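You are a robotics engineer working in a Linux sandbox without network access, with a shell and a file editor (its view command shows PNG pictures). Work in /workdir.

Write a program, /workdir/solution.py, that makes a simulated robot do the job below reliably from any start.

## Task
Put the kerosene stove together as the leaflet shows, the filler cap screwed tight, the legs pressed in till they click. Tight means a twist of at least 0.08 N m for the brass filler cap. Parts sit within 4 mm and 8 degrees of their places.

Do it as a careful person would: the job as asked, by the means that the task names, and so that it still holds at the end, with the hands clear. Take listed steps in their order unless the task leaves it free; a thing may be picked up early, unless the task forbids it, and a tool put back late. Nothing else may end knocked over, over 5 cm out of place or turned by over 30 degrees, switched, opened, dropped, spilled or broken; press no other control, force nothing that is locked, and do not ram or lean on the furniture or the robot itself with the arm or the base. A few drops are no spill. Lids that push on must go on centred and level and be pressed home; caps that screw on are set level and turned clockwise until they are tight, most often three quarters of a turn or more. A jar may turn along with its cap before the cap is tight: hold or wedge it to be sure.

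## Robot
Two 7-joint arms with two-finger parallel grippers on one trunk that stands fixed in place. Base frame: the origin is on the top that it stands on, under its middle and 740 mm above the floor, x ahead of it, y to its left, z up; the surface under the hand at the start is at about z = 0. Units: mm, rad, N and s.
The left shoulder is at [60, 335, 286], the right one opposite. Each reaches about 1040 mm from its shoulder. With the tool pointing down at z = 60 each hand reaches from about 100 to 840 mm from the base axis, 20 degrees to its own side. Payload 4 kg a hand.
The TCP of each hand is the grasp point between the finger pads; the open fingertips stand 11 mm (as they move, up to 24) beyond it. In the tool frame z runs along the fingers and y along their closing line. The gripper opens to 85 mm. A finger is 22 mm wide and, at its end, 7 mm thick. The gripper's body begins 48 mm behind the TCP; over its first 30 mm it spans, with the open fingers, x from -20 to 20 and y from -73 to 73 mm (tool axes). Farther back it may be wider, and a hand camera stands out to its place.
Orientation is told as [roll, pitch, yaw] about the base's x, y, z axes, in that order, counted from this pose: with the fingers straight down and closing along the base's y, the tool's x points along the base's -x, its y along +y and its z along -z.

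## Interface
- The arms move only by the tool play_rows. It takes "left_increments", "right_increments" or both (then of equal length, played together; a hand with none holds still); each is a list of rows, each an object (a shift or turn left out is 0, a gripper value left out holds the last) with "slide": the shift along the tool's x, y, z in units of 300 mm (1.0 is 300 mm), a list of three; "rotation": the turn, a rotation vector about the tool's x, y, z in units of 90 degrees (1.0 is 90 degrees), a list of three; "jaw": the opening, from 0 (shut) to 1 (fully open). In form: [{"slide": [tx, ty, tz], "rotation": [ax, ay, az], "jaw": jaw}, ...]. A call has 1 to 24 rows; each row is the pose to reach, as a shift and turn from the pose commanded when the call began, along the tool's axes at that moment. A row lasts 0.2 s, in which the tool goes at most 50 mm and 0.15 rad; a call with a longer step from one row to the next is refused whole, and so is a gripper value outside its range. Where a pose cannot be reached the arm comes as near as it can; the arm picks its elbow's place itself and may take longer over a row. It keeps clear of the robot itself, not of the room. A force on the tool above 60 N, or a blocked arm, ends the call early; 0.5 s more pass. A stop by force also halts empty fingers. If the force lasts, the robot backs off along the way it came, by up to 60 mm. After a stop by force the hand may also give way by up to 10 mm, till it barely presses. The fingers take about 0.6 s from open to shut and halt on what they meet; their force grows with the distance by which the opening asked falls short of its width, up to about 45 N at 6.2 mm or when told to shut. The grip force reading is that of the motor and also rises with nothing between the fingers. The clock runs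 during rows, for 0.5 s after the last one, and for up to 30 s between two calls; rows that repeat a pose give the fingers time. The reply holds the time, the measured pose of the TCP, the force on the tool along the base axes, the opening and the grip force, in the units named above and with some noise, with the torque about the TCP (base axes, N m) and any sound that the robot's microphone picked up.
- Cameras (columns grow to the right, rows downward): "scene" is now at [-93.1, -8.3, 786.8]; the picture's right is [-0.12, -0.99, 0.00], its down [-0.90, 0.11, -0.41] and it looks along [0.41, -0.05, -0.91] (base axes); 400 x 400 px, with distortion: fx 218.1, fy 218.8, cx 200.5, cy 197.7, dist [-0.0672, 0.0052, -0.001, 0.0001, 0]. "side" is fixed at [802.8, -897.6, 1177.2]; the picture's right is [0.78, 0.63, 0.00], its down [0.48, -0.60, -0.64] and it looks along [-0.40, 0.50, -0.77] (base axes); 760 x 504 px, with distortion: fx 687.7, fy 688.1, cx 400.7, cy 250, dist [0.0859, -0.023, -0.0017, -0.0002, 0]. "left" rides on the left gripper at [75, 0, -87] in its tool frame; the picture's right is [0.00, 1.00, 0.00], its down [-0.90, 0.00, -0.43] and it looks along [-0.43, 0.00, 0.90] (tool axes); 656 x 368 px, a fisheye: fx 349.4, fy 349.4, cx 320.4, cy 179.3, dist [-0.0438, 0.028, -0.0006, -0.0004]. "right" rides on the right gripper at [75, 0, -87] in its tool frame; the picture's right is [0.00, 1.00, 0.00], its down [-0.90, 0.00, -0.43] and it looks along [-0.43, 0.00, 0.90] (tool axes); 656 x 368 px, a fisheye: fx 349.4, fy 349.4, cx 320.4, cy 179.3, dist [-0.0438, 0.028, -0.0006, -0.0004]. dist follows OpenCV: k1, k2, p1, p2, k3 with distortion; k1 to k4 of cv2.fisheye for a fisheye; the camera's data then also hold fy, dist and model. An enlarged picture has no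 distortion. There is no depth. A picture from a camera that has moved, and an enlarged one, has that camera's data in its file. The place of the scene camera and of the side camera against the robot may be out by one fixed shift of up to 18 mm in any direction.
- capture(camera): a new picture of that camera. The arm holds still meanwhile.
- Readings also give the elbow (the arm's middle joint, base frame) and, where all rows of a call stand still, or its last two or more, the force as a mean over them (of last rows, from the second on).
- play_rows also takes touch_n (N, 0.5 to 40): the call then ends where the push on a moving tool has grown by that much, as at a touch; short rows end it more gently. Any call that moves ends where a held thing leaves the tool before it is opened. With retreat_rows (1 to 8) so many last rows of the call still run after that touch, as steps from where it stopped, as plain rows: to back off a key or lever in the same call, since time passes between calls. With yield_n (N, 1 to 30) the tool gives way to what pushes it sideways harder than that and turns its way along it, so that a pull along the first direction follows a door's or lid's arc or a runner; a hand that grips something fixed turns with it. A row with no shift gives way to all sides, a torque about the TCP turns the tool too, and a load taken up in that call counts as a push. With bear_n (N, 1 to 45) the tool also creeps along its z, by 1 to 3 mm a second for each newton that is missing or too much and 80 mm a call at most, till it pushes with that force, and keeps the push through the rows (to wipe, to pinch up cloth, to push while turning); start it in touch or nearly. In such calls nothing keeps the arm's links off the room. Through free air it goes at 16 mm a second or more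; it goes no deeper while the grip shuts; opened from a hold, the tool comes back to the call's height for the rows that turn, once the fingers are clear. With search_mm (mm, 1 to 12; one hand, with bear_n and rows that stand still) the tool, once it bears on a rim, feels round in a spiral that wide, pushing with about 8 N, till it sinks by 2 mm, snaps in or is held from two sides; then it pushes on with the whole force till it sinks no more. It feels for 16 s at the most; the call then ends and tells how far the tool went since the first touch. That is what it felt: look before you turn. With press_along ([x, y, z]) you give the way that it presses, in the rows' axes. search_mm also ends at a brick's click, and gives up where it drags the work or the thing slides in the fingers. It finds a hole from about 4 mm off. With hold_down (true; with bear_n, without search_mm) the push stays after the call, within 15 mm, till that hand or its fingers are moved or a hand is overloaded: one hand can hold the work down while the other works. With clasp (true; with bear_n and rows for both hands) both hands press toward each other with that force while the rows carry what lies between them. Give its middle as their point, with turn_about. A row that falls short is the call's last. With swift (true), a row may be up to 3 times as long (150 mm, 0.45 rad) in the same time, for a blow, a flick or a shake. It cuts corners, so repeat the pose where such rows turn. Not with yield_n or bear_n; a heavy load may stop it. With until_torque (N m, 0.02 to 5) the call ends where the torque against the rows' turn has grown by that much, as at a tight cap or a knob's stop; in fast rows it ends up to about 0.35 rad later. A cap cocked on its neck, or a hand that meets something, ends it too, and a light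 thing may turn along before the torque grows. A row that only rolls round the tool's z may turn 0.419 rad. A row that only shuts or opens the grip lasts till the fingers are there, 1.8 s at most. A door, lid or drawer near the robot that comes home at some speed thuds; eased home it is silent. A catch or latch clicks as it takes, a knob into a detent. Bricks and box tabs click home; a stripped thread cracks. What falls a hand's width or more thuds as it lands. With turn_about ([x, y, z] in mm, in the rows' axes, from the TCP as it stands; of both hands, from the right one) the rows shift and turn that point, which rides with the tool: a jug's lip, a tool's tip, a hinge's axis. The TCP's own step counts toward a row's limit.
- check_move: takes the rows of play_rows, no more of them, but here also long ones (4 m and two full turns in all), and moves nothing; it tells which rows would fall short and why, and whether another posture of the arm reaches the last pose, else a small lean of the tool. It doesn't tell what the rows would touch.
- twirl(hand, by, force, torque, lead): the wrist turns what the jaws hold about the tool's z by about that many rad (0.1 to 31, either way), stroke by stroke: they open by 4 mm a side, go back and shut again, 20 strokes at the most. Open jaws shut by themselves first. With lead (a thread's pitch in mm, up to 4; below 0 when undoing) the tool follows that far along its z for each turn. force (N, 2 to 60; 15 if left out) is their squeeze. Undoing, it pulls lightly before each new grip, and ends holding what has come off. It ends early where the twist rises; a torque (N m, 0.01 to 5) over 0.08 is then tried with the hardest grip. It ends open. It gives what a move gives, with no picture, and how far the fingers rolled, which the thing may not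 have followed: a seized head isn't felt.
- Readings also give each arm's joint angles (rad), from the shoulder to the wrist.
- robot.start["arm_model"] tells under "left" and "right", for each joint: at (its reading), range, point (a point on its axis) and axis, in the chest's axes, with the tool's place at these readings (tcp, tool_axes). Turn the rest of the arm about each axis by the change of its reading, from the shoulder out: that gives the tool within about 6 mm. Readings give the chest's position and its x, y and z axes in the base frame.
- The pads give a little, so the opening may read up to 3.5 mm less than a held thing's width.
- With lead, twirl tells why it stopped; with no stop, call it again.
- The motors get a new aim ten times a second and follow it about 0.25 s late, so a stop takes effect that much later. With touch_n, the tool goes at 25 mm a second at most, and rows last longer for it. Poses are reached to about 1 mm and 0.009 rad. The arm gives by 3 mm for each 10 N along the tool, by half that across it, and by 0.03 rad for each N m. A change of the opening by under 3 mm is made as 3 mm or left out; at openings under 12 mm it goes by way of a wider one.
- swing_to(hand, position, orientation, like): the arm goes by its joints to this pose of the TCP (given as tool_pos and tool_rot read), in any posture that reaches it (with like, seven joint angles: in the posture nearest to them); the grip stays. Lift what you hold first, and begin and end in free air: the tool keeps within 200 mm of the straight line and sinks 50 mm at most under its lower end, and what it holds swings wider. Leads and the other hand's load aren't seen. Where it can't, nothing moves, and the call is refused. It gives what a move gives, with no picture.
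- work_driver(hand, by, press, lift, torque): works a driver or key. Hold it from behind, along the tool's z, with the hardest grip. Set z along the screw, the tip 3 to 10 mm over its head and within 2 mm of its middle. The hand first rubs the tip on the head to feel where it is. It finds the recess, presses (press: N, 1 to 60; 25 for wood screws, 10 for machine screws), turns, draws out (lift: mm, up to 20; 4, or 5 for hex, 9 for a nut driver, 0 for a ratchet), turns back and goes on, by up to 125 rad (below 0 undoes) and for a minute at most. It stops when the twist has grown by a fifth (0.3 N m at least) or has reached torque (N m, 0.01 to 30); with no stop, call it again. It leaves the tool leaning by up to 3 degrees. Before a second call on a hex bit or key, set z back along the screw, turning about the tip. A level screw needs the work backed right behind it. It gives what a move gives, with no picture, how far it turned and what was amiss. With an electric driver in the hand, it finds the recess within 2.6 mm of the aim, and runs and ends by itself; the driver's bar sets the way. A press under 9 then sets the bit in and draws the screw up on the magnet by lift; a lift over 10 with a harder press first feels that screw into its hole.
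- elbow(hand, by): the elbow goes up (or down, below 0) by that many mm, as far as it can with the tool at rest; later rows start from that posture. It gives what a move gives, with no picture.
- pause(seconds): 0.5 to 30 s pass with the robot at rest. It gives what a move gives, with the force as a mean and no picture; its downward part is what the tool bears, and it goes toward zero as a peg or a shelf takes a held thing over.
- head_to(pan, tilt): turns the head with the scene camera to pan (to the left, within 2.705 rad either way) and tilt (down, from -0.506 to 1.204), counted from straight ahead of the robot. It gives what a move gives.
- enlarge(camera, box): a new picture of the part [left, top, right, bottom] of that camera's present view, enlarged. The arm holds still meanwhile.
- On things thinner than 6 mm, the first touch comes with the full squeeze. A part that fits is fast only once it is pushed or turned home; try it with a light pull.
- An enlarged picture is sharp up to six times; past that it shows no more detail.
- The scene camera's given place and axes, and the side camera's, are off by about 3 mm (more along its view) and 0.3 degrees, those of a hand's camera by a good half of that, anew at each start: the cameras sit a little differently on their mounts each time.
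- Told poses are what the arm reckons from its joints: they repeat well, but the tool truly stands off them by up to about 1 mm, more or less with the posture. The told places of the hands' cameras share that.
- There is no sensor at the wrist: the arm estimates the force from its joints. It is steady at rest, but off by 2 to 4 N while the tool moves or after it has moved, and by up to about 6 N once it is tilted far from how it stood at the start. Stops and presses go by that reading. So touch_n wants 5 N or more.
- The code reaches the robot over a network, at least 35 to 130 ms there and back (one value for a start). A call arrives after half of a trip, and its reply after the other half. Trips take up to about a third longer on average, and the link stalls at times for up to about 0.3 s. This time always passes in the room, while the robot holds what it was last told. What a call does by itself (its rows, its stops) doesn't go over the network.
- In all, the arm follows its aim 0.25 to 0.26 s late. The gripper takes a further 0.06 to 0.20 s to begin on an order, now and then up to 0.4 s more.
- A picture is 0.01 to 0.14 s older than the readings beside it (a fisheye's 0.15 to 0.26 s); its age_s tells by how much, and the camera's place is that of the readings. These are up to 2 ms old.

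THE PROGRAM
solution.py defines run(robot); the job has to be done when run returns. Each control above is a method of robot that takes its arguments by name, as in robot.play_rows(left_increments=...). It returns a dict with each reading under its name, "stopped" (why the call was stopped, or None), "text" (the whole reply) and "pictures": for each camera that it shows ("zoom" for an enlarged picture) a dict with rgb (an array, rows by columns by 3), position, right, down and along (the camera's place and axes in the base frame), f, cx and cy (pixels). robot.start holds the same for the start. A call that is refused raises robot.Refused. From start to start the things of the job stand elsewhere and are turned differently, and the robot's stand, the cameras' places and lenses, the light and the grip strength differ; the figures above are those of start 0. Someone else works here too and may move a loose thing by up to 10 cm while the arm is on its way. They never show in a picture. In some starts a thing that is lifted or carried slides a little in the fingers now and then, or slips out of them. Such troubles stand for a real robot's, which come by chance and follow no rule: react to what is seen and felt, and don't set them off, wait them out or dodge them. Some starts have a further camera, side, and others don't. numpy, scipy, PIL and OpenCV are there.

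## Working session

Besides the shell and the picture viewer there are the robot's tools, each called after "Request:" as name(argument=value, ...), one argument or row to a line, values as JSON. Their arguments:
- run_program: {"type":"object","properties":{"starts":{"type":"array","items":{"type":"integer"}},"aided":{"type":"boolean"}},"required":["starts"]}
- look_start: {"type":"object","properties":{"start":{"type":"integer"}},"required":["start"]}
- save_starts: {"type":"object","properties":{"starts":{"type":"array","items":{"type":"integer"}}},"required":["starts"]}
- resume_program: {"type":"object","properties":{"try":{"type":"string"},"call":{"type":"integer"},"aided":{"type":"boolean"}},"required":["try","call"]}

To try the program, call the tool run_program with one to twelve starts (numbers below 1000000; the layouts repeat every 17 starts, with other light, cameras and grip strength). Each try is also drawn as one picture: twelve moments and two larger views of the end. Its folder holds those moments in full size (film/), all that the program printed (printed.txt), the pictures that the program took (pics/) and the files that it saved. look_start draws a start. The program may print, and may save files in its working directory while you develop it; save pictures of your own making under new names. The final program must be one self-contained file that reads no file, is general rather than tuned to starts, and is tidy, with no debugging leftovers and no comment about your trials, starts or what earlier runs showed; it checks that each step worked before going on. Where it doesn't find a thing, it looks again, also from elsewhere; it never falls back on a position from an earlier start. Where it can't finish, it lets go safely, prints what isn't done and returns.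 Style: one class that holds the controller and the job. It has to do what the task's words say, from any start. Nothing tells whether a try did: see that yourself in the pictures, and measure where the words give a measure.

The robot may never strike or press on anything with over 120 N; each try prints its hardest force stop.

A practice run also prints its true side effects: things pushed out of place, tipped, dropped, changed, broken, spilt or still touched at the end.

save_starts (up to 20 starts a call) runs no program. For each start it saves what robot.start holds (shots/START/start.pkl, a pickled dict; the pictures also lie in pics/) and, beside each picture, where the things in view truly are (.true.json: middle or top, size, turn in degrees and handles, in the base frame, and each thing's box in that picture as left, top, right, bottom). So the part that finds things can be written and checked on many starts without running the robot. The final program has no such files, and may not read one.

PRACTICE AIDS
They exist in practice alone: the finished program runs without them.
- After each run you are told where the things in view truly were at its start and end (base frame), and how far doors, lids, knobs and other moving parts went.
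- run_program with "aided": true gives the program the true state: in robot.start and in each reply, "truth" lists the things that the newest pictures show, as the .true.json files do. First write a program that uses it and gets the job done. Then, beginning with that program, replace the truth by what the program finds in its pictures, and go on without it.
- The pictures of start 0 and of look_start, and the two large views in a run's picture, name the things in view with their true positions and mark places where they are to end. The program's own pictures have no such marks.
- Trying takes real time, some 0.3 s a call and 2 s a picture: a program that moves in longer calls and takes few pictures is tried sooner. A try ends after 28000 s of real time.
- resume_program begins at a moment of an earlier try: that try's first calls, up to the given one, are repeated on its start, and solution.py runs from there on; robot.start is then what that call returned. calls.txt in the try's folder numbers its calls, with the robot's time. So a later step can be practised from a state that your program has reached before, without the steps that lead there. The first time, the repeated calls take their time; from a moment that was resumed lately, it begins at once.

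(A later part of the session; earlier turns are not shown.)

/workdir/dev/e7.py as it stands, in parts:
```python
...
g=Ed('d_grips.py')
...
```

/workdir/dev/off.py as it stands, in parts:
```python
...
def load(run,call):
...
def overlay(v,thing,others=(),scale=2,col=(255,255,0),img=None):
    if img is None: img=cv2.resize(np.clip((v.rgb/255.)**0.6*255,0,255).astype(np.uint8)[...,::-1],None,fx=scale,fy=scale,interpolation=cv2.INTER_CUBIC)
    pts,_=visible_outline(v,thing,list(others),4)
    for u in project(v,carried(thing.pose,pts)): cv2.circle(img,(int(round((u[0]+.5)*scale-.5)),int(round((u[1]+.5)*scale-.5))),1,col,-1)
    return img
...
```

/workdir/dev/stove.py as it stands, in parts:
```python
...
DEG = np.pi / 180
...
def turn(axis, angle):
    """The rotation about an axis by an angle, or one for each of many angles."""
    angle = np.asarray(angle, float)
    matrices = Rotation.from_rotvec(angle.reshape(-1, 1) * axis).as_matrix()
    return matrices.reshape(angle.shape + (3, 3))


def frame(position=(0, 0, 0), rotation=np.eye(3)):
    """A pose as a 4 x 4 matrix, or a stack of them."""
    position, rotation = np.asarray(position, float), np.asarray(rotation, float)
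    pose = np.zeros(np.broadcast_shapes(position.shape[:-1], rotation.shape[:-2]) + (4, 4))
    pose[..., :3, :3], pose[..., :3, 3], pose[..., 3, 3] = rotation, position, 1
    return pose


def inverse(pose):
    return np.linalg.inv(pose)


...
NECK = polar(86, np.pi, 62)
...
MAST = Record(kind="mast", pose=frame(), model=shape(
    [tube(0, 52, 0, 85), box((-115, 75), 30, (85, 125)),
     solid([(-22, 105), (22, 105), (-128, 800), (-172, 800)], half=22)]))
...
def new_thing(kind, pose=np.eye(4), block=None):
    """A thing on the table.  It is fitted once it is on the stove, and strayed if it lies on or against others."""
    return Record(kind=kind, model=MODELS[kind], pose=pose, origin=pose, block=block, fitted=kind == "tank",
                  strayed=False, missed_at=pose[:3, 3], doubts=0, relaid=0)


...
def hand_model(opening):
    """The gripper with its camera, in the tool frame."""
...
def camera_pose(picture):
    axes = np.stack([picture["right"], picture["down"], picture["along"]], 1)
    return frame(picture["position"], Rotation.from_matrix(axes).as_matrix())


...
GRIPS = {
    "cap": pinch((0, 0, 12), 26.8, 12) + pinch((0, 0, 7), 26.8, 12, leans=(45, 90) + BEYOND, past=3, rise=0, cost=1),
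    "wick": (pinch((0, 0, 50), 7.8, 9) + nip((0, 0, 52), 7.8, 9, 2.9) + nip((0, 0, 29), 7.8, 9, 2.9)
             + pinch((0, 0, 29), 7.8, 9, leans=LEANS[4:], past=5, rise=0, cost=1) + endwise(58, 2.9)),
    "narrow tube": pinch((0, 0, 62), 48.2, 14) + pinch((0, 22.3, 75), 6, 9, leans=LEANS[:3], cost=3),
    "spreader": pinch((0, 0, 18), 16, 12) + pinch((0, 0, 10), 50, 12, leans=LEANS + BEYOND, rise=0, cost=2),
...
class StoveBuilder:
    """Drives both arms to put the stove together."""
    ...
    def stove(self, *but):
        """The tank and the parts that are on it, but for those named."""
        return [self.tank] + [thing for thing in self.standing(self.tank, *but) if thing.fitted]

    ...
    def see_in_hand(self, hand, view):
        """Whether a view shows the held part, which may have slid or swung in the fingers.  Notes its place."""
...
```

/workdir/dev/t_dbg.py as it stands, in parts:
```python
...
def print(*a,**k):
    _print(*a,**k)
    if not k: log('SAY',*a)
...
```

View /tmp/leg.png

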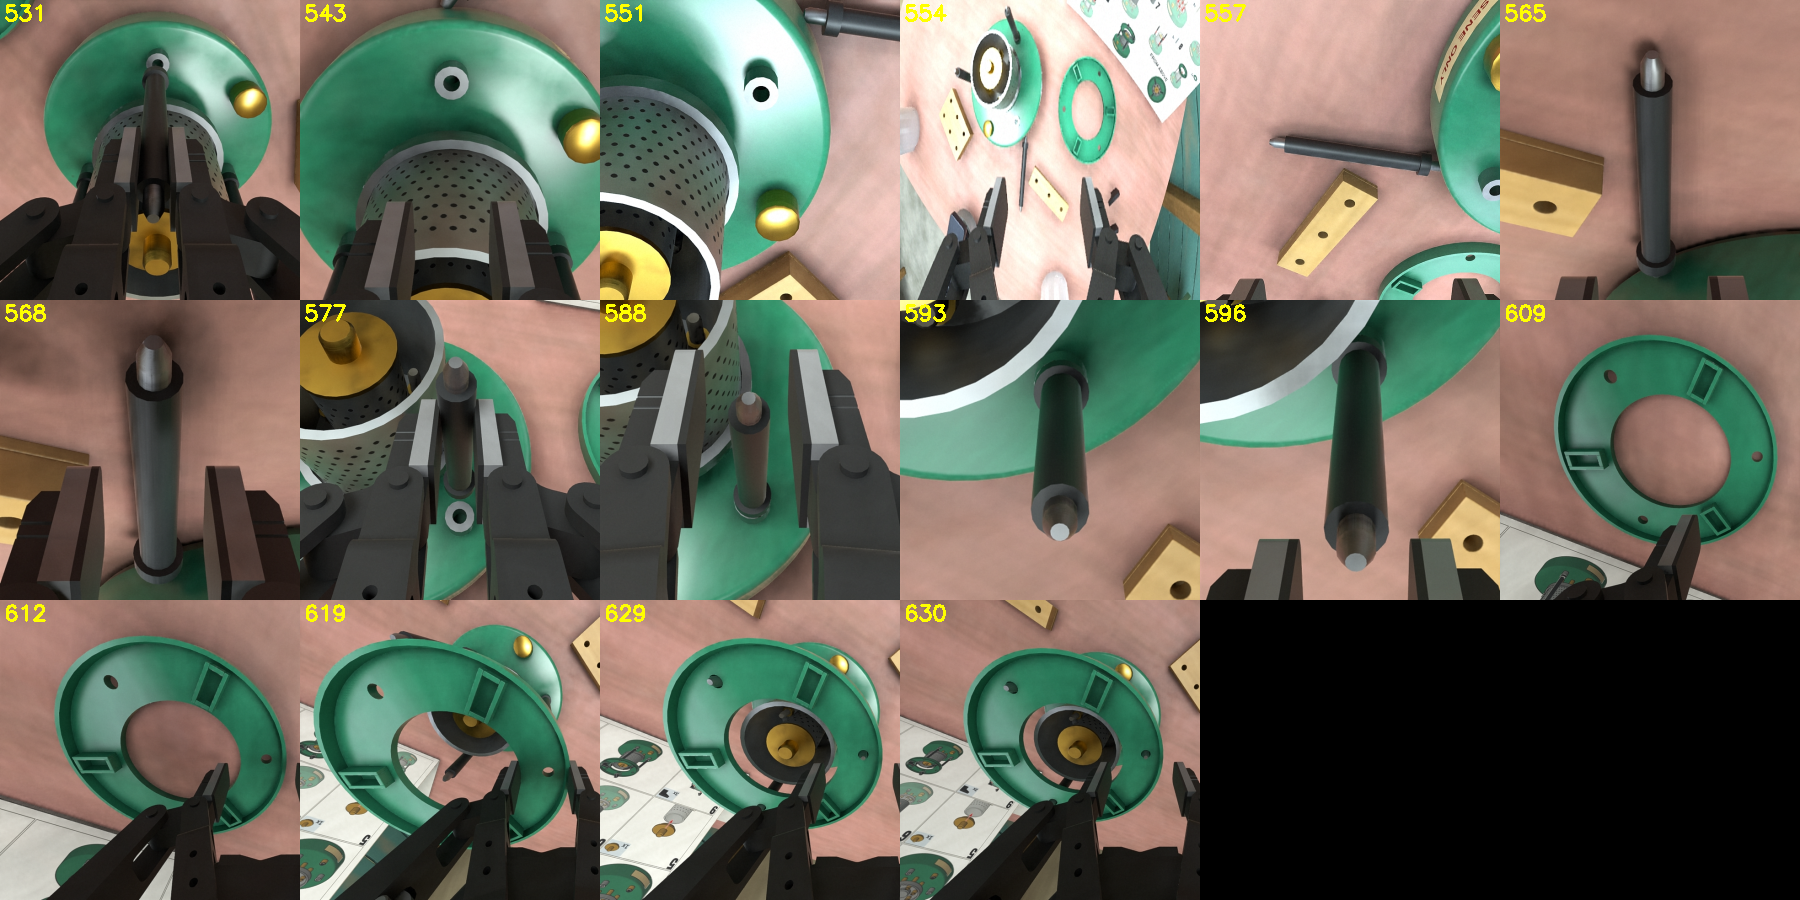

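```bash
cd /workdir/runs/048_start113; sed -n '476,512p' calls.txt | tr '\n' ';'; echo; ls pics | grep -E '^5[0-4]' | tr '\n' ' '; cat pics/531_zoom.json; echo; cat pics/543_zoom.json; echo; cat /workdir/dev/s100.py | head -30; grep -n '"leg"' /workdir/dev/src/a_geometry.py /workdir/dev/src/d_grips.py
```

```text
476 902.5 s pause;477 902.6 s enlarge;478 906.3 s play_rows;479 907.5 s play_rows;480 909.8 s play_rows;481 921.0 s swing_to;482 922.0 s pause;483 922.1 s enlarge;484 929.7 s play_rows;485 930.5 s play_rows;486 931.8 s play_rows;487 932.5 s play_rows;488 933.3 s play_rows;489 934.0 s play_rows;490 937.2 s play_rows;491 938.9 s play_rows;492 940.5 s play_rows;493 942.4 s play_rows;494 943.5 s pause;495 943.5 s enlarge;496 946.0 s play_rows;497 948.5 s swing_to;498 950.9 s swing_to;499 953.5 s swing_to;500 955.9 s swing_to;501 956.9 s pause;502 957.0 s enlarge;503 964.4 s swing_to;504 965.4 s pause;505 965.5 s capture;506 969.6 s swing_to;507 970.6 s pause;508 970.7 s enlarge;509 982.8 s swing_to;510 986.2 s swing_to;511 987.1 s play_rows;512 990.6 s swing_to;
504_zoom.json 504_zoom.png 508_zoom.json 508_zoom.png 511_zoom.json 511_zoom.png 521_zoom.json 521_zoom.png 524_zoom.json 524_zoom.png 531_zoom.json 531_zoom.png 543_zoom.json 543_zoom.png {"position": [255.4, -137.8, 283.4], "right": [-0.8675, 0.4974, -0.003], "down": [0.4478, 0.7835, 0.4307], "along": [0.2166, 0.3723, -0.9025], "f": 655.8, "cx": 344.7, "cy": 216.2, "age_s": 0.21}
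{"position": [253.6, -132.5, 299.8], "right": [-0.8669, 0.4983, -0.0082], "down": [0.4447, 0.7807, 0.439], "along": [0.2252, 0.3769, -0.8985], "f": 1013.3, "cx": 342.5, "cy": 343.9, "age_s": 0.212}
from off import *
import json
start=pickle.load(open('/workdir/shots/100/start.pkl','rb'))
class R: pass
rob=R(); rob.start=start
b=StoveBuilder(rob)
b.tank.pose=frame((292.5,28.5,0),turn(Z,-0.3*DEG)); b.things=[b.tank]
for step in b.steps[:14]:
    seat=b.seat(step)
    if step.kind=='cap': seat=b.tank.pose@frame(NECK-12*Z)
    step.part=new_thing(step.kind,seat); step.part.fitted=True; step.done=True; b.things.append(step.part)
for kind,x,y,yaw in (('leaflet',588,-239,-5),('leg block',173,-93,-53),('wick block',198,242,-124)):
    b.things.append(new_thing(kind,frame((x,y,0),turn(Z,yaw*DEG))))
def rest(c,yaw): 
    R_=turn(Z,yaw*DEG); return new_thing('rest',frame(np.array(c)-R_@MODELS['rest'].centre,R_))
b.things+=[rest((175,-407,15),19),rest((334,-419,15),-72)]
b.calibrated=set(HANDS)
def pic(run,n,hand):
    f=glob.glob('/workdir/runs/%s*/pics/%03d_*.png'%(run,n))[0]; p=json.load(open(f[:-3]+'json')); rgb=cv2.imread(f)[...,::-1].copy()
    pose=camera_pose(p); tool=pose@inverse(b.mounts[hand])
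    return Record(rgb=rgb,pose=pose,f=p['f'],centre=(p['cx']-.5,p['cy']-.5),robot=[MAST],cache={},fisheye=p['dist'] if p.get('model')=='fisheye' else None),tool
if __name__=='__main__':
    ims=[]
    for run,n in (('038_start100',613),('040_start100',624)):
        v,tool=pic(run,n,'right'); print(n,v.rgb.shape,v.f,tool[:3,3],Rotation.from_matrix(tool[:3,:3]@DOWN).as_euler('xyz'))
        v.robot=[Record(kind='hand',model=hand_model(9),pose=tool)]
        g=min(GRIPS['rest'],key=lambda g:np.abs((tool@inverse(g.tool))[:3,:3]-turn(Z,60*DEG)).sum()+g.cost)
        part=new_thing('rest',tool@inverse(g.tool)); print('nominal',middle(part))
        part.grip=g; part.in_hand=part.as_taken=inverse(g.tool); b.held['right']=part; b.tool=lambda h:tool
        import stove; f0=stove.fit
/workdir/dev/src/a_geometry.py:292:HOLES = {"wick": [(x, y, 4) for x in (-40, 0, 40) for y in (-20, 20)], "leg": [(x, 0, 6) for x in (-45, 0, 45)]}
/workdir/dev/src/a_geometry.py:313:        [box((-62, 62), 17, (0, 17.5))] + [tube(0, 4.3, 0, 11.5, at=hole, cut=True) for hole in HOLES["leg"]],
/workdir/dev/src/a_geometry.py:324:    "leg": shape(
/workdir/dev/src/a_geometry.py:335:TILTS = {"cap": (0, 90, 180), "wick": (90,), "leg": (91.3,), "narrow tube": (0, 90), "wide tube": (0, 90),
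/workdir/dev/src/a_geometry.py:346:         + [("leg", "tank", frame(seat), 12) for seat in LEG_SEATS]
/workdir/dev/src/a_geometry.py:347:         + [("ring", "leg", frame(176 * Z), 12)]
/workdir/dev/src/d_grips.py:50:    "leg": (pinch((0, 0, 91), 13, 9)
/workdir/dev/src/d_grips.py:60:for slim_grip in GRIPS["wick"] + GRIPS["leg"]:  # the camera cannot tell how far a part has slid that it sees end on
```

View /workdir/runs/048_start113/pics/531_zoom.png

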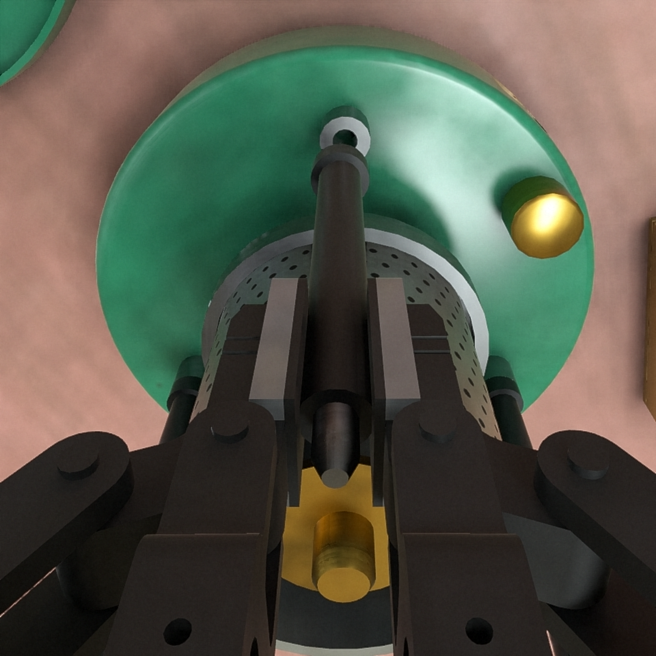

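Request:
save_starts(
  starts=[113],
)

```text
shots/113: start.pkl, pics/000_scene.true.json, pics/000_right.true.json, pics/000_left.true.json, pics/000_side.true.json
```

```bash
cd /workdir/dev; sed -n 1,100p src/d_grips.py; sed -n 322,330p src/a_geometry.py; cat off.py | head -40; cd ../runs/048_start113; for n in 521 524; do cat pics/${n}_zoom.json; echo; done
```

```text
# ---------------------------------------------------------------- grips

LEANS = (0, 15, 30, 45, 60, 70, 80, 90)
BEYOND = (105, 120, 135, 150, 165, 180)


def both_ways(leans):
    return sorted({side * lean * DEG for lean in leans for side in (1, -1)})


def pinch(at, width, spare, yaw=0.0, leans=LEANS, past=7.0, rise=5.0, cost=0.0):
    """Grips on a point of a part that is so wide there, with the fingertips reaching past it.

    spare is by how much the fingers open beyond that width to come and go.  As they lean,
    their hold rises along the part.
    """
    return [Record(tool=tool_pose(np.array(at) + rise * abs(np.sin(lean)) * Z, yaw, lean)
                   @ frame((0, 0, past - finger_reach(width))), width=width, spare=spare, cost=cost)
            for lean in both_ways(leans)]


def nip(at, width, spare, bite, yaw=0.0, leans=(70, 80, 90), cost=1.0):
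    """Grips on a slim part that lies on its side: a corner of the fingers reaches bite past its axis."""
    grips = []
    for lean in both_ways(leans):
        sine, cosine = abs(np.sin(lean)), np.cos(lean) + 1e-9
        corner = (bite * np.sign(lean), 0, (min(bite * sine / cosine, 22 * sine) - bite * cosine / sine) / 2)
        tool = tool_pose(at + turn(Z, yaw) @ corner, yaw, lean) @ frame((11 * np.sign(lean), 0, -finger_reach(width)))
        grips.append(Record(tool=tool, width=width, spare=spare, cost=cost + 2 * cosine))
    return grips


def endwise(length, bite, yaw=0.0):
    """Grips on the two ends of a part that lies on its side, with the fingertips reaching bite past its axis."""
    tips = frame((0, 0, bite - finger_reach(length)))
    tools = [frame(length / 2 * Z, turn(Z, yaw) @ turn(X, side * DEG)) @ tips for side in (90, -90)]
    return [Record(tool=tool, width=length, spare=10, cost=4.0) for tool in tools]


GRIPS = {
    "cap": pinch((0, 0, 12), 26.8, 12) + pinch((0, 0, 7), 26.8, 12, leans=(45, 90) + BEYOND, past=3, rise=0, cost=1),
    "wick": (pinch((0, 0, 50), 7.8, 9) + nip((0, 0, 52), 7.8, 9, 2.9) + nip((0, 0, 29), 7.8, 9, 2.9)
             + pinch((0, 0, 29), 7.8, 9, leans=LEANS[4:], past=5, rise=0, cost=1) + endwise(58, 2.9)),
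    "narrow tube": pinch((0, 0, 62), 48.2, 14) + pinch((0, 22.3, 75), 6, 9, leans=LEANS[:3], cost=3),
    "spreader": pinch((0, 0, 18), 16, 12) + pinch((0, 0, 10), 50, 12, leans=LEANS + BEYOND, rise=0, cost=2),
    "wide tube": [grip for side in (1, -1) for grip in pinch((0, 44.3 * side, 84.5), 5.5, 8, leans=LEANS[:2])
                  + pinch((0, 43.3 * side, 80), 7.5, 12, leans=LEANS[2:4], rise=0, cost=1)],
    "leg": (pinch((0, 0, 91), 13, 9)
            + [grip for z in (105, 75, 45) for grip in nip((0, 0, z), 13, 9, 5.8, leans=LEANS[3:])]
            + nip((0, 0, 16), 18, 9, 8, leans=LEANS[6:], cost=3)),
    "ring": [grip for angle in np.array([0, 30, 60, 90]) * DEG for side in (-90, 90)
             for grip in pinch(polar(71.4, angle, 8.2), 41.2, 12, angle + side * DEG, LEANS[:4])],
    "rest": [grip for yaw in (0, np.pi) for grip in pinch((-3, 0, 20), 8.9, 10, yaw)
             + pinch((0, 0, 14), 8.9, 10, yaw, LEANS[3:] + BEYOND, past=2, rise=0, cost=2)
             + nip((-10.5, 0, 26.5), 43, 10, 3.5, yaw + np.pi / 2, LEANS[3:], cost=2)
             + nip((-10.5, 0, 26.5), 43, 10, 9, yaw + np.pi / 2, LEANS[2:], cost=2) + endwise(30, 2.9, yaw)],
}
for slim_grip in GRIPS["wick"] + GRIPS["leg"]:  # the camera cannot tell how far a part has slid that it sees end on
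    slim_grip.cost += 8 * (angle_between(slim_grip.tool[:3, :3] @ (75, 0, -97), Z) < 15 * DEG)
TURNING_GRIP = pinch((0, 0, 13), 26.8, 10, leans=(0,))[0]
PRESSING_GRIP = pinch((0, 0, 134.5), 7.6, 12, leans=(0,))[0]
TAPPING_GRIP = pinch((0, 0, 139), 7.6, 12, leans=(0,))[0]


def usual_grips(part):
    """The grips for a part.  Those on the very brink of the wide tube serve only while it is upright."""
    tipped = part.kind == "wide tube" and part.pose[2, 2] < 0.7
    return [grip for grip in GRIPS[part.kind] if grip.cost > 0 or not tipped]


def purchase(points, width):
    """How far inside their rims both pads bear, right opposite each other, on points told in the tool frame."""
    x, y, z = points.T
    inset = np.minimum(11 - np.abs(x), finger_reach(width) - z)
    near = (inset > -3) & (np.abs(y) < width / 2 + 6)
    if not near.any() or np.abs(np.abs([y[near].min(), y[near].max()]) - width / 2).max() > 1:
        return 0.0
    one, other = near & (y < y[near].min() + 0.15), near & (y > y[near].max() - 0.15)
    apart = cKDTree(points[other][:, ::2]).query(points[one][:, ::2])[0]
    return inset[one][apart < 3].max(initial=0.0)


def makeshift_grips(part, others):
    """Grips for a part that lies awkwardly: the usual ones, slid and swung till the fingers are free of the others."""
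    random, points, found = np.random.default_rng(0), np.vstack(skin(part.model, max(1, part.model.size / 100))), []
    usual = [(grip, tool) for grip in usual_grips(part) for tool in spins(part.model) @ grip.tool
             if (part.pose @ tool)[2, 2] < -0.5]
    for number in random.integers(len(usual), size=4000) if usual else ():
        grip, tool = usual[number]
        twist = random.uniform((-12, 0, -7, 0, -0.4, 0), (12, 0, 2, 0, 0.4, 0))
        tool = tool @ twisted(np.eye(4), twist, finger_reach(grip.width) * Z)
        firm = purchase(carried(inverse(tool), points), grip.width)
        if firm > 2:
            fingers = np.vstack([hand_model(round(grip.width + spare)).skin for spare in (0, 7)])
            free = gaps(carried(part.pose @ tool, fingers[fingers[:, 2] > -5]), others, 2.5).min()
            if free > 1:
                found.append(Record(tool=tool, width=grip.width, spare=7, cost=6.5 - free - min(firm, 4)))
    return sorted(found, key=lambda grip: grip.cost)[:20]
        [solid([(-9.8, 0), (9.8, 0), (11, 1.2), (11, 26.4), (7.4, 30), (-11, 30), (-32, 30), (-32, 25.2),
                (-11, 16.4), (-11, 1.2)], half=4.45)], ("dark",), fold=1),
    "leg": shape(
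        [solid([(0, 0), (2.8, 0), (3.8, 1.5), (3.8, 12), (9, 12), (9, 19.7), (6.5, 19.7), (6.5, 124), (3.8, 124),
                (3.8, 131), (2, 136), (0, 136)])], ("dark",)),
    "wick": shape([solid([(0, 0), (3, 0), (3.9, 1.5), (3.9, 56), (3, 58), (0, 58)])], ("cream",)),
}

REVERSIBLE = ("wick", "narrow tube", "wide tube")
"""offline: load a checkpoint with the readings of the last view"""
import sys,pickle,glob,time,re
sys.path.insert(0,'/workdir/dev')
from stove import *
import stove
np.set_printoptions(precision=2,suppress=True,linewidth=200)
class Un(pickle.Unpickler):
    def persistent_load(s,k): return MODELS[k]
def upgrade(b):
    if not hasattr(b,'trail'):
        b.trail={h:[] for h in HANDS}; b.phantoms=[]
        for t in b.things+[m for s in b.lost for m in s.members]: t.missed_at=middle(t)
def load(run,call):
    d=sorted(glob.glob('/workdir/runs/%s*'%run))[0]
    b=StoveBuilder.__new__(StoveBuilder); vars(b).update(Un(open(d+'/ck%04d.pkl'%call,'rb')).load())
    b.dir=d; b.pillars={h:arm_things(a,np.zeros(7))[:2] for h,a in b.arms.items()}; b.bounds=elbow_room(b.table)
    vars(b).pop("floor",0)
    for t in b.things+[m for s in b.lost for m in s.members]: t.relaid=getattr(t,"relaid",0); t.doubts=getattr(t,"doubts",0); t.origin=getattr(t,"origin",t.pose)
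    upgrade(b)
    if not hasattr(b,'now'): b.now=pickle.load(open(d+'/v%03d.pkl'%b.n,'rb'))['now']
    return b
def view(b,n):
    v=Record(**pickle.load(open(b.dir+'/v%03d.pkl'%n,'rb'))); v.rgb=cv2.imdecode(v.png,1); v.cache={}
    old=b.now; b.now=v.now; v.robot=[MAST,*b.body(HANDS[v.hand=='left']),*[b.body(v.hand)[k] for k in (0,1,4)]]; b.now=old
    return v
def overlay(v,thing,others=(),scale=2,col=(255,255,0),img=None):
    if img is None: img=cv2.resize(np.clip((v.rgb/255.)**0.6*255,0,255).astype(np.uint8)[...,::-1],None,fx=scale,fy=scale,interpolation=cv2.INTER_CUBIC)
    pts,_=visible_outline(v,thing,list(others),4)
    for u in project(v,carried(thing.pose,pts)): cv2.circle(img,(int(round((u[0]+.5)*scale-.5)),int(round((u[1]+.5)*scale-.5))),1,col,-1)
    return img
def truth(v,name,near):
    return min((t for t in v.now['truth'] if name in t['name']),key=lambda t:np.linalg.norm(np.array(t['centre'])-near))
{"position": [247.9, -182.5, 311.2], "right": [0.9454, -0.326, 0.0006], "down": [-0.2948, -0.8541, 0.4285], "along": [-0.1393, -0.4053, -0.9035], "f": 1846.9, "cx": 355.5, "cy": 541.2, "age_s": 0.188}
{"position": [249.4, -184.5, 254.5], "right": [0.9454, -0.3261, 0.0009], "down": [-0.295, -0.8542, 0.4282], "along": [-0.1389, -0.4051, -0.9037], "f": 1524.7, "cx": 355.4, "cy": 331.6, "age_s": 0.203}
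```

```bash
cd /workdir/dev; cat > s113.py <<'E'
from off import *
import json
class R: pass
rob=R(); rob.start=pickle.load(open('/workdir/shots/113/start.pkl','rb'))
b=StoveBuilder(rob)
b.tank.pose=frame((328.5,-7,0),turn(Z,0*DEG)); b.things=[b.tank]
for step in b.steps[:13]:
    seat=b.seat(step)
    if step.kind=='cap': seat=b.tank.pose@frame(NECK-12*Z)
    if step.kind=='leg' and seat[1,3]<-40: the=seat; continue
    step.part=new_thing(step.kind,seat); step.part.fitted=True; step.done=True; b.things.append(step.part)
def pic(run,n,hand):
    f=glob.glob('/workdir/runs/%s*/pics/%03d_*.png'%(run,n))[0]; p=json.load(open(f[:-3]+'json')); rgb=cv2.imread(f)[...,::-1].copy()
    pose=camera_pose(p); tool=pose@inverse(b.mounts[hand])
    return Record(rgb=rgb,pose=pose,f=p['f'],centre=(p['cx']-.5,p['cy']-.5),robot=[MAST],cache={},fisheye=None),tool
hand='right'
v,tool=pic('048_start113',531,hand); print(tool, the[:3,3])
v.robot=[Record(kind='hand',model=hand_model(13),pose=tool)]
gs=[g for g in GRIPS['leg'] if abs(g.tool[2,2]+1)<1e-3]; g=gs[0]
part=new_thing('leg',tool@inverse(g.tool)); print('nominal',part.pose[:3,3],part.pose[:3,2])
part.grip=g; part.in_hand=part.as_taken=inverse(g.tool); b.held[hand]=part; b.tool=lambda h:tool
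f0=stove.fit; p0=part.pose
def f1(vs,t,o,fr):
    a=t.pose; s=f0(vs,t,o,fr); print('   s %.2f'%s,'start',a[:3,3]-p0[:3,3],'end',t.pose[:3,3]-p0[:3,3],Rotation.from_matrix((t.pose@inverse(p0))[:3,:3]).as_rotvec()/DEG); return s
stove.fit=f1
im0=overlay(v,part,[],scale=1)
print(b.see_in_hand(hand,v),part.pose[:3,3]-p0[:3,3])
im=overlay(v,part,[],scale=1)
cv2.imwrite('/tmp/m113.png',cv2.resize(np.hstack([im0[80:520,230:450],im[80:520,230:450]]),None,fx=2,fy=2))
E
python3 s113.py
```

```text
[[ -0.5   -0.87   0.   292.81]
 [ -0.87   0.5   -0.   -74.07]
 [  0.    -0.    -1.   196.99]
 [  0.     0.     0.     1.  ]] [291.   -71.95  52.  ]
nominal [293.13 -74.28  88.2 ] [-0.  0.  1.]
   s 0.30 start [0. 0. 0.] end [ 0.47 -0.97 -1.01] [-0.1  -0.38  0.  ]
   s 0.23 start [ 1.49  2.6  -0.  ] end [1.36 0.85 0.19] [-0.44  0.76 -0.  ]
   s 0.32 start [-1.49 -2.6   0.  ] end [ 0.59 -1.01 -0.39] [ 0.38 -0.95  0.  ]
   s 0.24 start [ 0.  0. -3.] end [ -7.21 -13.66  -0.06] [-8.86  4.65 -0.03]
   s 0.12 start [11.54 20.19 -0.08] end [11.28 27.07  7.15] [16.   -7.04 -0.18]
   s 0.25 start [-11.56 -20.18  -0.08] end [ -7.11 -13.98   0.9 ] [-8.52  4.29 -0.1 ]
   s 0.09 start [22.35 39.13  8.5 ] end [15.33 35.03  2.91] [ 22.17 -10.35  -0.42]
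   s 0.12 start [-22.42 -39.09   8.51] end [-24.08 -37.49  12.12] [-24.29  15.4    0.23]
   s 0.33 start [  0.   0. -11.] end [ -5.57  -8.76 -12.09] [-5.15  3.73 -0.03]
   s 0.11 start [12.53 21.91 -7.83] end [15.46 35.43 -4.85] [20.47 -9.32 -0.16]
   s 0.31 start [-12.55 -21.9   -7.83] end [ -7.32 -11.53 -12.08] [-6.53  4.62  0.07]
   s 0.11 start [24.26 42.46  1.48] end [19.67 35.1  -3.53] [ 20.47 -11.42   0.01]
   s 0.13 start [-24.33 -42.42   1.49] end [-23.09 -33.45   2.13] [-19.47  13.82   0.49]
   s 0.33 start [  0.   0. -19.] end [ -5.65  -8.76 -11.81] [-5.05  3.7  -0.02]
   s 0.30 start [ 13.51  23.62 -15.58] end [  4.62   5.68 -18.94] [ 3.54 -2.26  0.04]
   s 0.33 start [-13.53 -23.61 -15.58] end [ -4.94 -10.39 -11.91] [-5.85  3.43 -0.04]
   s 0.15 start [26.16 45.79 -5.54] end [ 18.53  33.02 -12.38] [17.62 -9.38 -0.11]
   s 0.17 start [-26.24 -45.74  -5.53] end [-22.14 -33.29  -7.45] [-17.7   11.99   0.38]
   s 0.26 start [  0.   0. -27.] end [ -0.77   0.23 -30.01] [ 0.29  0.54 -0.  ]
   s 0.23 start [ 14.49  25.34 -23.33] end [  6.2    7.74 -27.37] [ 4.17 -2.74  0.05]
   s 0.22 start [-14.51 -25.33 -23.33] end [ -5.05  -7.42 -23.71] [-3.31  2.85  0.07]
   s 0.12 start [ 28.06  49.12 -12.56] end [ 16.65  43.12 -13.55] [20.81 -8.53 -0.62]
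   s 0.07 start [-28.15 -49.07 -12.55] end [-21.55 -31.91 -24.63] [-15.08  10.71   0.4 ]
   s 0.26 start [  0.   0. -35.] end [  0.03   1.32 -33.46] [ 1.25 -0.28  0.  ]
   s 0.21 start [ 15.47  27.06 -31.09] end [ 10.63  12.73 -33.53] [ 5.64 -4.75  0.2 ]
   s 0.22 start [-15.5  -27.05 -31.08] end [ -3.27  -4.82 -31.96] [-2.39  2.34  0.06]
   s 0.08 start [ 29.96  52.45 -19.58] end [ 20.27  45.3  -24.2 ] [20.83 -9.76 -0.43]
   s 0.11 start [-30.06 -52.4  -19.57] end [-21.89 -34.61 -22.39] [-15.93  10.04   0.16]
   s 0.20 start [  0.   0. -43.] end [  1.68   3.86 -42.33] [ 1.92 -0.19  0.01]
   s 0.05 start [ 16.46  28.78 -38.84] end [  4.07  52.47 -32.76] [22.66 -2.1  -1.31]
   s 0.09 start [-16.48 -28.76 -38.83] end [-22.34 -14.83 -36.93] [-6.69  9.55  0.59]
   s 0.07 start [ 31.87  55.78 -26.6 ] end [ 29.36  64.97 -22.66] [ 29.13 -13.79  -0.51]
   s 0.06 start [-31.97 -55.72 -26.59] end [-22.77 -40.68 -32.37] [-18.44   9.5   -0.34]
True [ 0.47 -0.97 -1.01]
```

View /tmp/m113.png

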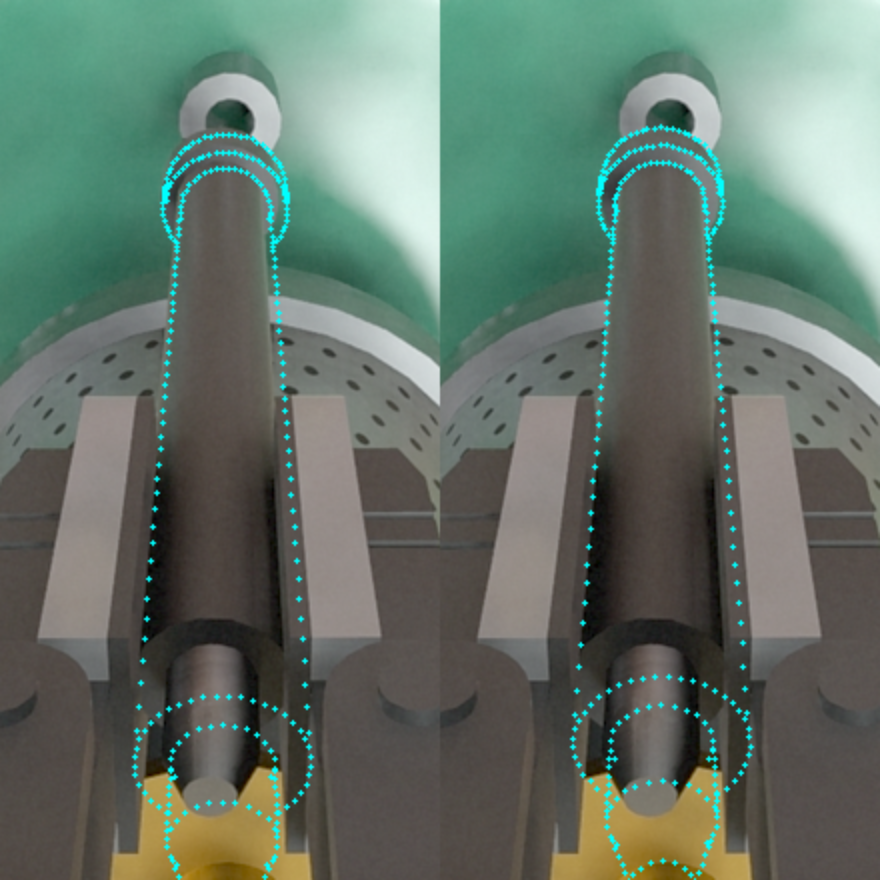

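Request:
run_program(
  starts=[118,119,120,121,122],
)

```text
start 118: the program ran to its end; ended at 1156 s after 635 calls; force stops 0; side effects: none; picture: runs/050_start118/film.png
truly, at the start (base frame, mm): stiff wick middle [230.0, 282.0, 33.0], turned -87.0 degrees; stiff wick middle [270.0, 285.0, 33.0], turned -87.0 degrees; stiff wick middle [232.0, 242.0, 33.0], turned -87.0 degrees; stiff wick middle [272.0, 245.0, 33.0], turned -87.0 degrees; stiff wick middle [234.0, 202.0, 33.0], turned -87.0 degrees; stiff wick middle [274.0, 205.0, 33.0], turned -87.0 degrees; narrow flame tube middle [519.0, 123.0, 40.0], turned -114.0 degrees; brass flame spreader middle [393.0, 425.0, 13.0], turned 81.0 degrees; wide flame tube middle [473.0, 310.0, 44.0], turned 27.0 degrees; stove top ring middle [412.0, -242.0, 8.0], turned -90.0 degrees; iron pot rest middle [168.0, -260.0, 15.0], turned -73.0 degrees; iron pot rest middle [281.0, -447.0, 15.0], turned -94.0 degrees; iron pot rest middle [251.0, -365.0, 15.0], turned 28.0 degrees; brass filler cap middle [294.0, 399.0, 9.0], turned 21.0 degrees; stove leg middle [145.0, -134.0, 74.0], turned -106.0 degrees; stove leg middle [133.0, -177.0, 74.0], turned -106.0 degrees
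truly, at the end (base frame, mm): stiff wick middle [356.0, -24.0, 79.0], turned -120.0 degrees; stiff wick middle [327.0, -41.0, 79.0], turned -106.0 degrees; stiff wick middle [297.0, -25.0, 79.0], turned -105.0 degrees; stiff wick middle [297.0, 9.0, 79.0], turned -105.0 degrees; stiff wick middle [327.0, 26.0, 79.0], turned -105.0 degrees; stiff wick middle [356.0, 9.0, 79.0], turned -105.0 degrees; narrow flame tube middle [327.0, -8.0, 119.0], turned -115.0 degrees; brass flame spreader middle [327.0, -9.0, 165.0], turned 6.0 degrees; wide flame tube middle [327.0, -8.0, 123.0], turned -17.0 degrees; stove top ring middle [326.0, -8.0, 184.0], turned -91.0 degrees; iron pot rest middle [358.0, 44.0, 197.0], turned 60.0 degrees; iron pot rest middle [356.0, -60.0, 197.0], turned -61.0 degrees; iron pot rest middle [266.0, -7.0, 197.0], turned 179.0 degrees; brass filler cap middle [241.0, -7.0, 59.0], turned 127.0 degrees; stove leg middle [402.0, -8.0, 120.0], turned -150.0 degrees; stove leg middle [289.0, 57.0, 120.0], turned -45.0 degrees
The stove is together.

start 119: the program ran to its end; ended at 1325 s after 709 calls; force stops 0; side effects: none; picture: runs/050_start119/film.png
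truly, at the start (base frame, mm): stiff wick middle [148.0, 173.0, 33.0], turned -91.0 degrees; stiff wick middle [188.0, 172.0, 33.0], turned -91.0 degrees; stiff wick middle [148.0, 133.0, 33.0], turned -91.0 degrees; stiff wick middle [188.0, 132.0, 33.0], turned -91.0 degrees; stiff wick middle [147.0, 93.0, 33.0], turned -91.0 degrees; stiff wick middle [187.0, 92.0, 33.0], turned -91.0 degrees; narrow flame tube middle [399.0, 149.0, 40.0], turned -95.0 degrees; brass flame spreader middle [428.0, 350.0, 13.0], turned 141.0 degrees; wide flame tube middle [505.0, 225.0, 44.0], turned 105.0 degrees; stove top ring middle [374.0, -316.0, 8.0], turned -90.0 degrees; iron pot rest middle [271.0, -462.0, 15.0], turned -62.0 degrees; iron pot rest middle [159.0, -487.0, 15.0], turned 105.0 degrees; iron pot rest middle [250.0, -524.0, 15.0], turned -170.0 degrees; brass filler cap middle [275.0, 365.0, 9.0], turned -80.0 degrees; stove leg middle [148.0, -157.0, 74.0], turned -117.0 degrees; stove leg middle [128.0, -197.0, 74.0], turned -117.0 degrees
truly, at the end (base frame, mm): stiff wick middle [320.0, -60.0, 79.0], turned -120.0 degrees; stiff wick middle [290.0, -76.0, 79.0], turned -120.0 degrees; stiff wick middle [261.0, -59.0, 79.0], turned -120.0 degrees; stiff wick middle [290.0, -8.0, 79.0], turned -105.0 degrees; stiff wick middle [261.0, -25.0, 79.0], turned -105.0 degrees; stiff wick middle [319.0, -26.0, 79.0], turned -120.0 degrees; narrow flame tube middle [290.0, -42.0, 119.0], turned -95.0 degrees; brass flame spreader middle [291.0, -42.0, 165.0], turned 80.0 degrees; wide flame tube middle [290.0, -43.0, 123.0], turned 61.0 degrees; stove top ring middle [290.0, -43.0, 184.0], turned -90.0 degrees; iron pot rest middle [320.0, -95.0, 197.0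], turned -60.0 degrees; iron pot rest middle [320.0, 9.0, 197.0], turned 60.0 degrees; iron pot rest middle [230.0, -43.0, 197.0], turned -180.0 degrees; brass filler cap middle [204.0, -42.0, 59.0], turned 28.0 degrees; stove leg middle [365.0, -43.0, 120.0], turned -30.0 degrees; stove leg middle [253.0, 22.0, 120.0], turned -44.0 degrees
the wide tube is not where it was
the rest slipped out of the right hand
the rest slipped out of the right hand
The stove is together.

start 120: the program ran to its end; ended at 1561 s after 872 calls; force stops 0; side effects: none; picture: runs/050_start120/film.png
truly, at the start (base frame, mm): stiff wick middle [139.0, 103.0, 33.0], turned -84.0 degrees; stiff wick middle [179.0, 107.0, 33.0], turned -84.0 degrees; stiff wick middle [143.0, 64.0, 33.0], turned -84.0 degrees; stiff wick middle [183.0, 68.0, 33.0], turned -84.0 degrees; stiff wick middle [147.0, 24.0, 33.0], turned -84.0 degrees; stiff wick middle [187.0, 28.0, 33.0], turned -84.0 degrees; narrow flame tube middle [542.0, -4.0, 40.0], turned 2.0 degrees; brass flame spreader middle [266.0, 200.0, 13.0], turned 157.0 degrees; wide flame tube middle [392.0, 159.0, 44.0], turned -120.0 degrees; stove top ring middle [377.0, -348.0, 8.0], turned -90.0 degrees; iron pot rest middle [131.0, -476.0, 15.0], turned -8.0 degrees; iron pot rest middle [195.0, -562.0, 15.0], turned -132.0 degrees; iron pot rest middle [314.0, -585.0, 15.0], turned 49.0 degrees; brass filler cap middle [43.0, 215.0, 9.0], turned 166.0 degrees; stove leg middle [136.0, -270.0, 74.0], turned -56.0 degrees; stove leg middle [161.0, -307.0, 74.0], turned -56.0 degrees
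truly, at the end (base frame, mm): stiff wick middle [321.0, -130.0, 79.0], turned -126.0 degrees; stiff wick middle [291.0, -79.0, 79.0], turned -120.0 degrees; stiff wick middle [320.0, -96.0, 79.0], turned -120.0 degrees; narrow flame tube middle [292.0, -114.0, 119.0], turned -28.0 degrees; brass flame spreader middle [291.0, -114.0, 165.0], turned 126.0 degrees; wide flame tube middle [292.0, -113.0, 123.0], turned 0.0 degrees; stove top ring middle [292.0, -113.0, 184.0], turned -90.0 degrees; iron pot rest middle [322.0, -61.0, 197.0], turned 59.0 degrees; iron pot rest middle [232.0, -112.0, 197.0], turned 180.0 degrees; iron pot rest middle [303.0, 91.0, 5.0], turned 179.0 degrees; brass filler cap middle [205.0, -113.0, 59.0], turned -131.0 degrees; stove leg middle [366.0, -113.0, 120.0], turned -90.0 degrees; stove leg middle [254.0, -48.0, 120.0], turned -16.0 degrees; stove leg middle [254.0, -178.0, 120.0], turned 165.0 degrees; leaflet middle [580.0, -403.0, 133.0], turned -94.0 degrees
the rest slipped out of the right hand
the rest slipped out of the right hand
the rest cannot be reached
the rest cannot be reached
giving up on the rest
Not done: rest

start 121: the program ran to its end; ended at 1368 s after 683 calls; force stops 0; side effects: none; picture: runs/050_start121/film.png
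truly, at the start (base frame, mm): stiff wick middle [320.0, 251.0, 33.0], turned -83.0 degrees; stiff wick middle [360.0, 256.0, 33.0], turned -83.0 degrees; stiff wick middle [325.0, 211.0, 33.0], turned -83.0 degrees; stiff wick middle [365.0, 216.0, 33.0], turned -83.0 degrees; stiff wick middle [330.0, 172.0, 33.0], turned -83.0 degrees; stiff wick middle [370.0, 177.0, 33.0], turned -83.0 degrees; narrow flame tube middle [266.0, 348.0, 40.0], turned -166.0 degrees; brass flame spreader middle [175.0, 388.0, 13.0], turned 143.0 degrees; wide flame tube middle [458.0, 368.0, 44.0], turned 161.0 degrees; stove top ring middle [377.0, -207.0, 8.0], turned -90.0 degrees; iron pot rest middle [224.0, -316.0, 15.0], turned -159.0 degrees; iron pot rest middle [149.0, -265.0, 15.0], turned -101.0 degrees; iron pot rest middle [158.0, -401.0, 15.0], turned 33.0 degrees; brass filler cap middle [127.0, 139.0, 9.0], turned 156.0 degrees; stove leg middle [134.0, -128.0, 74.0], turned -113.0 degrees; stove leg middle [116.0, -169.0, 74.0], turned -113.0 degrees
truly, at the end (base frame, mm): stiff wick middle [291.0, -5.0, 79.0], turned -87.0 degrees; stiff wick middle [320.0, 12.0, 79.0], turned -92.0 degrees; stiff wick middle [262.0, 46.0, 79.0], turned -91.0 degrees; stiff wick middle [262.0, 12.0, 79.0], turned -89.0 degrees; stiff wick middle [320.0, 45.0, 79.0], turned -91.0 degrees; stiff wick middle [291.0, 62.0, 79.0], turned -76.0 degrees; narrow flame tube middle [291.0, 28.0, 119.0], turned 176.0 degrees; brass flame spreader middle [290.0, 28.0, 165.0], turned -156.0 degrees; wide flame tube middle [292.0, 28.0, 123.0], turned 98.0 degrees; stove top ring middle [291.0, 29.0, 184.0], turned -91.0 degrees; iron pot rest middle [230.0, 30.0, 197.0], turned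 178.0 degrees; iron pot rest middle [322.0, 80.0, 197.0], turned 59.0 degrees; iron pot rest middle [320.0, -24.0, 197.0], turned -62.0 degrees; brass filler cap middle [205.0, 29.0, 59.0], turned 108.0 degrees; stove leg middle [366.0, 28.0, 120.0], turned 31.0 degrees; stove leg middle [254.0, 94.0, 120.0], turned -44.0 degrees
the right hand was stopped: stopped (right hand): the held thing left the tool; the commanded pose is now the measured one
the spreader slipped out of the right hand
The stove is together.

start 122: the program ran to its end; ended at 1381 s after 691 calls; force stops 0; side effects: none; picture: runs/050_start122/film.png
truly, at the start (base frame, mm): stiff wick middle [256.0, -245.0, 33.0], turned -20.0 degrees; stiff wick middle [269.0, -208.0, 33.0], turned -20.0 degrees; stiff wick middle [293.0, -259.0, 33.0], turned -20.0 degrees; stiff wick middle [307.0, -221.0, 33.0], turned -20.0 degrees; stiff wick middle [331.0, -273.0, 33.0], turned -20.0 degrees; stiff wick middle [344.0, -235.0, 33.0], turned -20.0 degrees; narrow flame tube middle [34.0, 165.0, 40.0], turned 87.0 degrees; brass flame spreader middle [49.0, -102.0, 13.0], turned 8.0 degrees; wide flame tube middle [190.0, 1.0, 44.0], turned 101.0 degrees; stove top ring middle [702.0, 23.0, 8.0], turned 0.0 degrees; iron pot rest middle [851.0, -84.0, 15.0], turned 44.0 degrees; iron pot rest middle [756.0, -254.0, 15.0], turned -149.0 degrees; iron pot rest middle [901.0, -263.0, 15.0], turned -52.0 degrees; brass filler cap middle [331.0, 147.0, 9.0], turned 111.0 degrees; stove leg middle [578.0, -205.0, 74.0], turned -28.0 degrees; stove leg middle [618.0, -226.0, 74.0], turned -28.0 degrees
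truly, at the end (base frame, mm): stiff wick middle [486.0, -31.0, 79.0], turned 15.0 degrees; stiff wick middle [502.0, -61.0, 79.0], turned 0.0 degrees; stiff wick middle [485.0, -90.0, 79.0], turned 0.0 degrees; stiff wick middle [452.0, -31.0, 79.0], turned -1.0 degrees; narrow flame tube middle [469.0, -60.0, 119.0], turned 28.0 degrees; brass flame spreader middle [469.0, -61.0, 165.0], turned 53.0 degrees; wide flame tube middle [468.0, -60.0, 123.0], turned 133.0 degrees; stove top ring middle [468.0, -60.0, 184.0], turned 0.0 degrees; iron pot rest middle [468.0, -121.0, 197.0], turned -91.0 degrees; iron pot rest middle [417.0, -30.0, 197.0], turned 149.0 degrees; iron pot rest middle [521.0, -30.0, 197.0], turned 29.0 degrees; brass filler cap middle [467.0, -146.0, 59.0], turned 84.0 degrees; stove leg middle [469.0, 15.0, 120.0], turned 59.0 degrees; stove leg middle [403.0, -97.0, 120.0], turned 164.0 degrees; stove leg middle [533.0, -98.0, 120.0], turned 147.0 degrees
the ring slipped out of the right hand
the rest slipped out of the right hand
The stove is together.
```

```bash
cd /workdir/runs; python3 - <<'E'
import glob,cv2,numpy as np,os
p=sorted(glob.glob('050_start120/pics/*.png'))
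p=p[-54:]
t=[]
for x in p:
    im=cv2.resize(cv2.imread(x),(200,200),interpolation=cv2.INTER_AREA); cv2.putText(im,os.path.basename(x)[:3],(4,20),0,0.7,(0,255,255),2); t.append(im)
cv2.imwrite('/tmp/r120.png',np.vstack([np.hstack(t[i:i+9]) for i in range(0,len(t),9)]))
E
```

```text
(no output)
```

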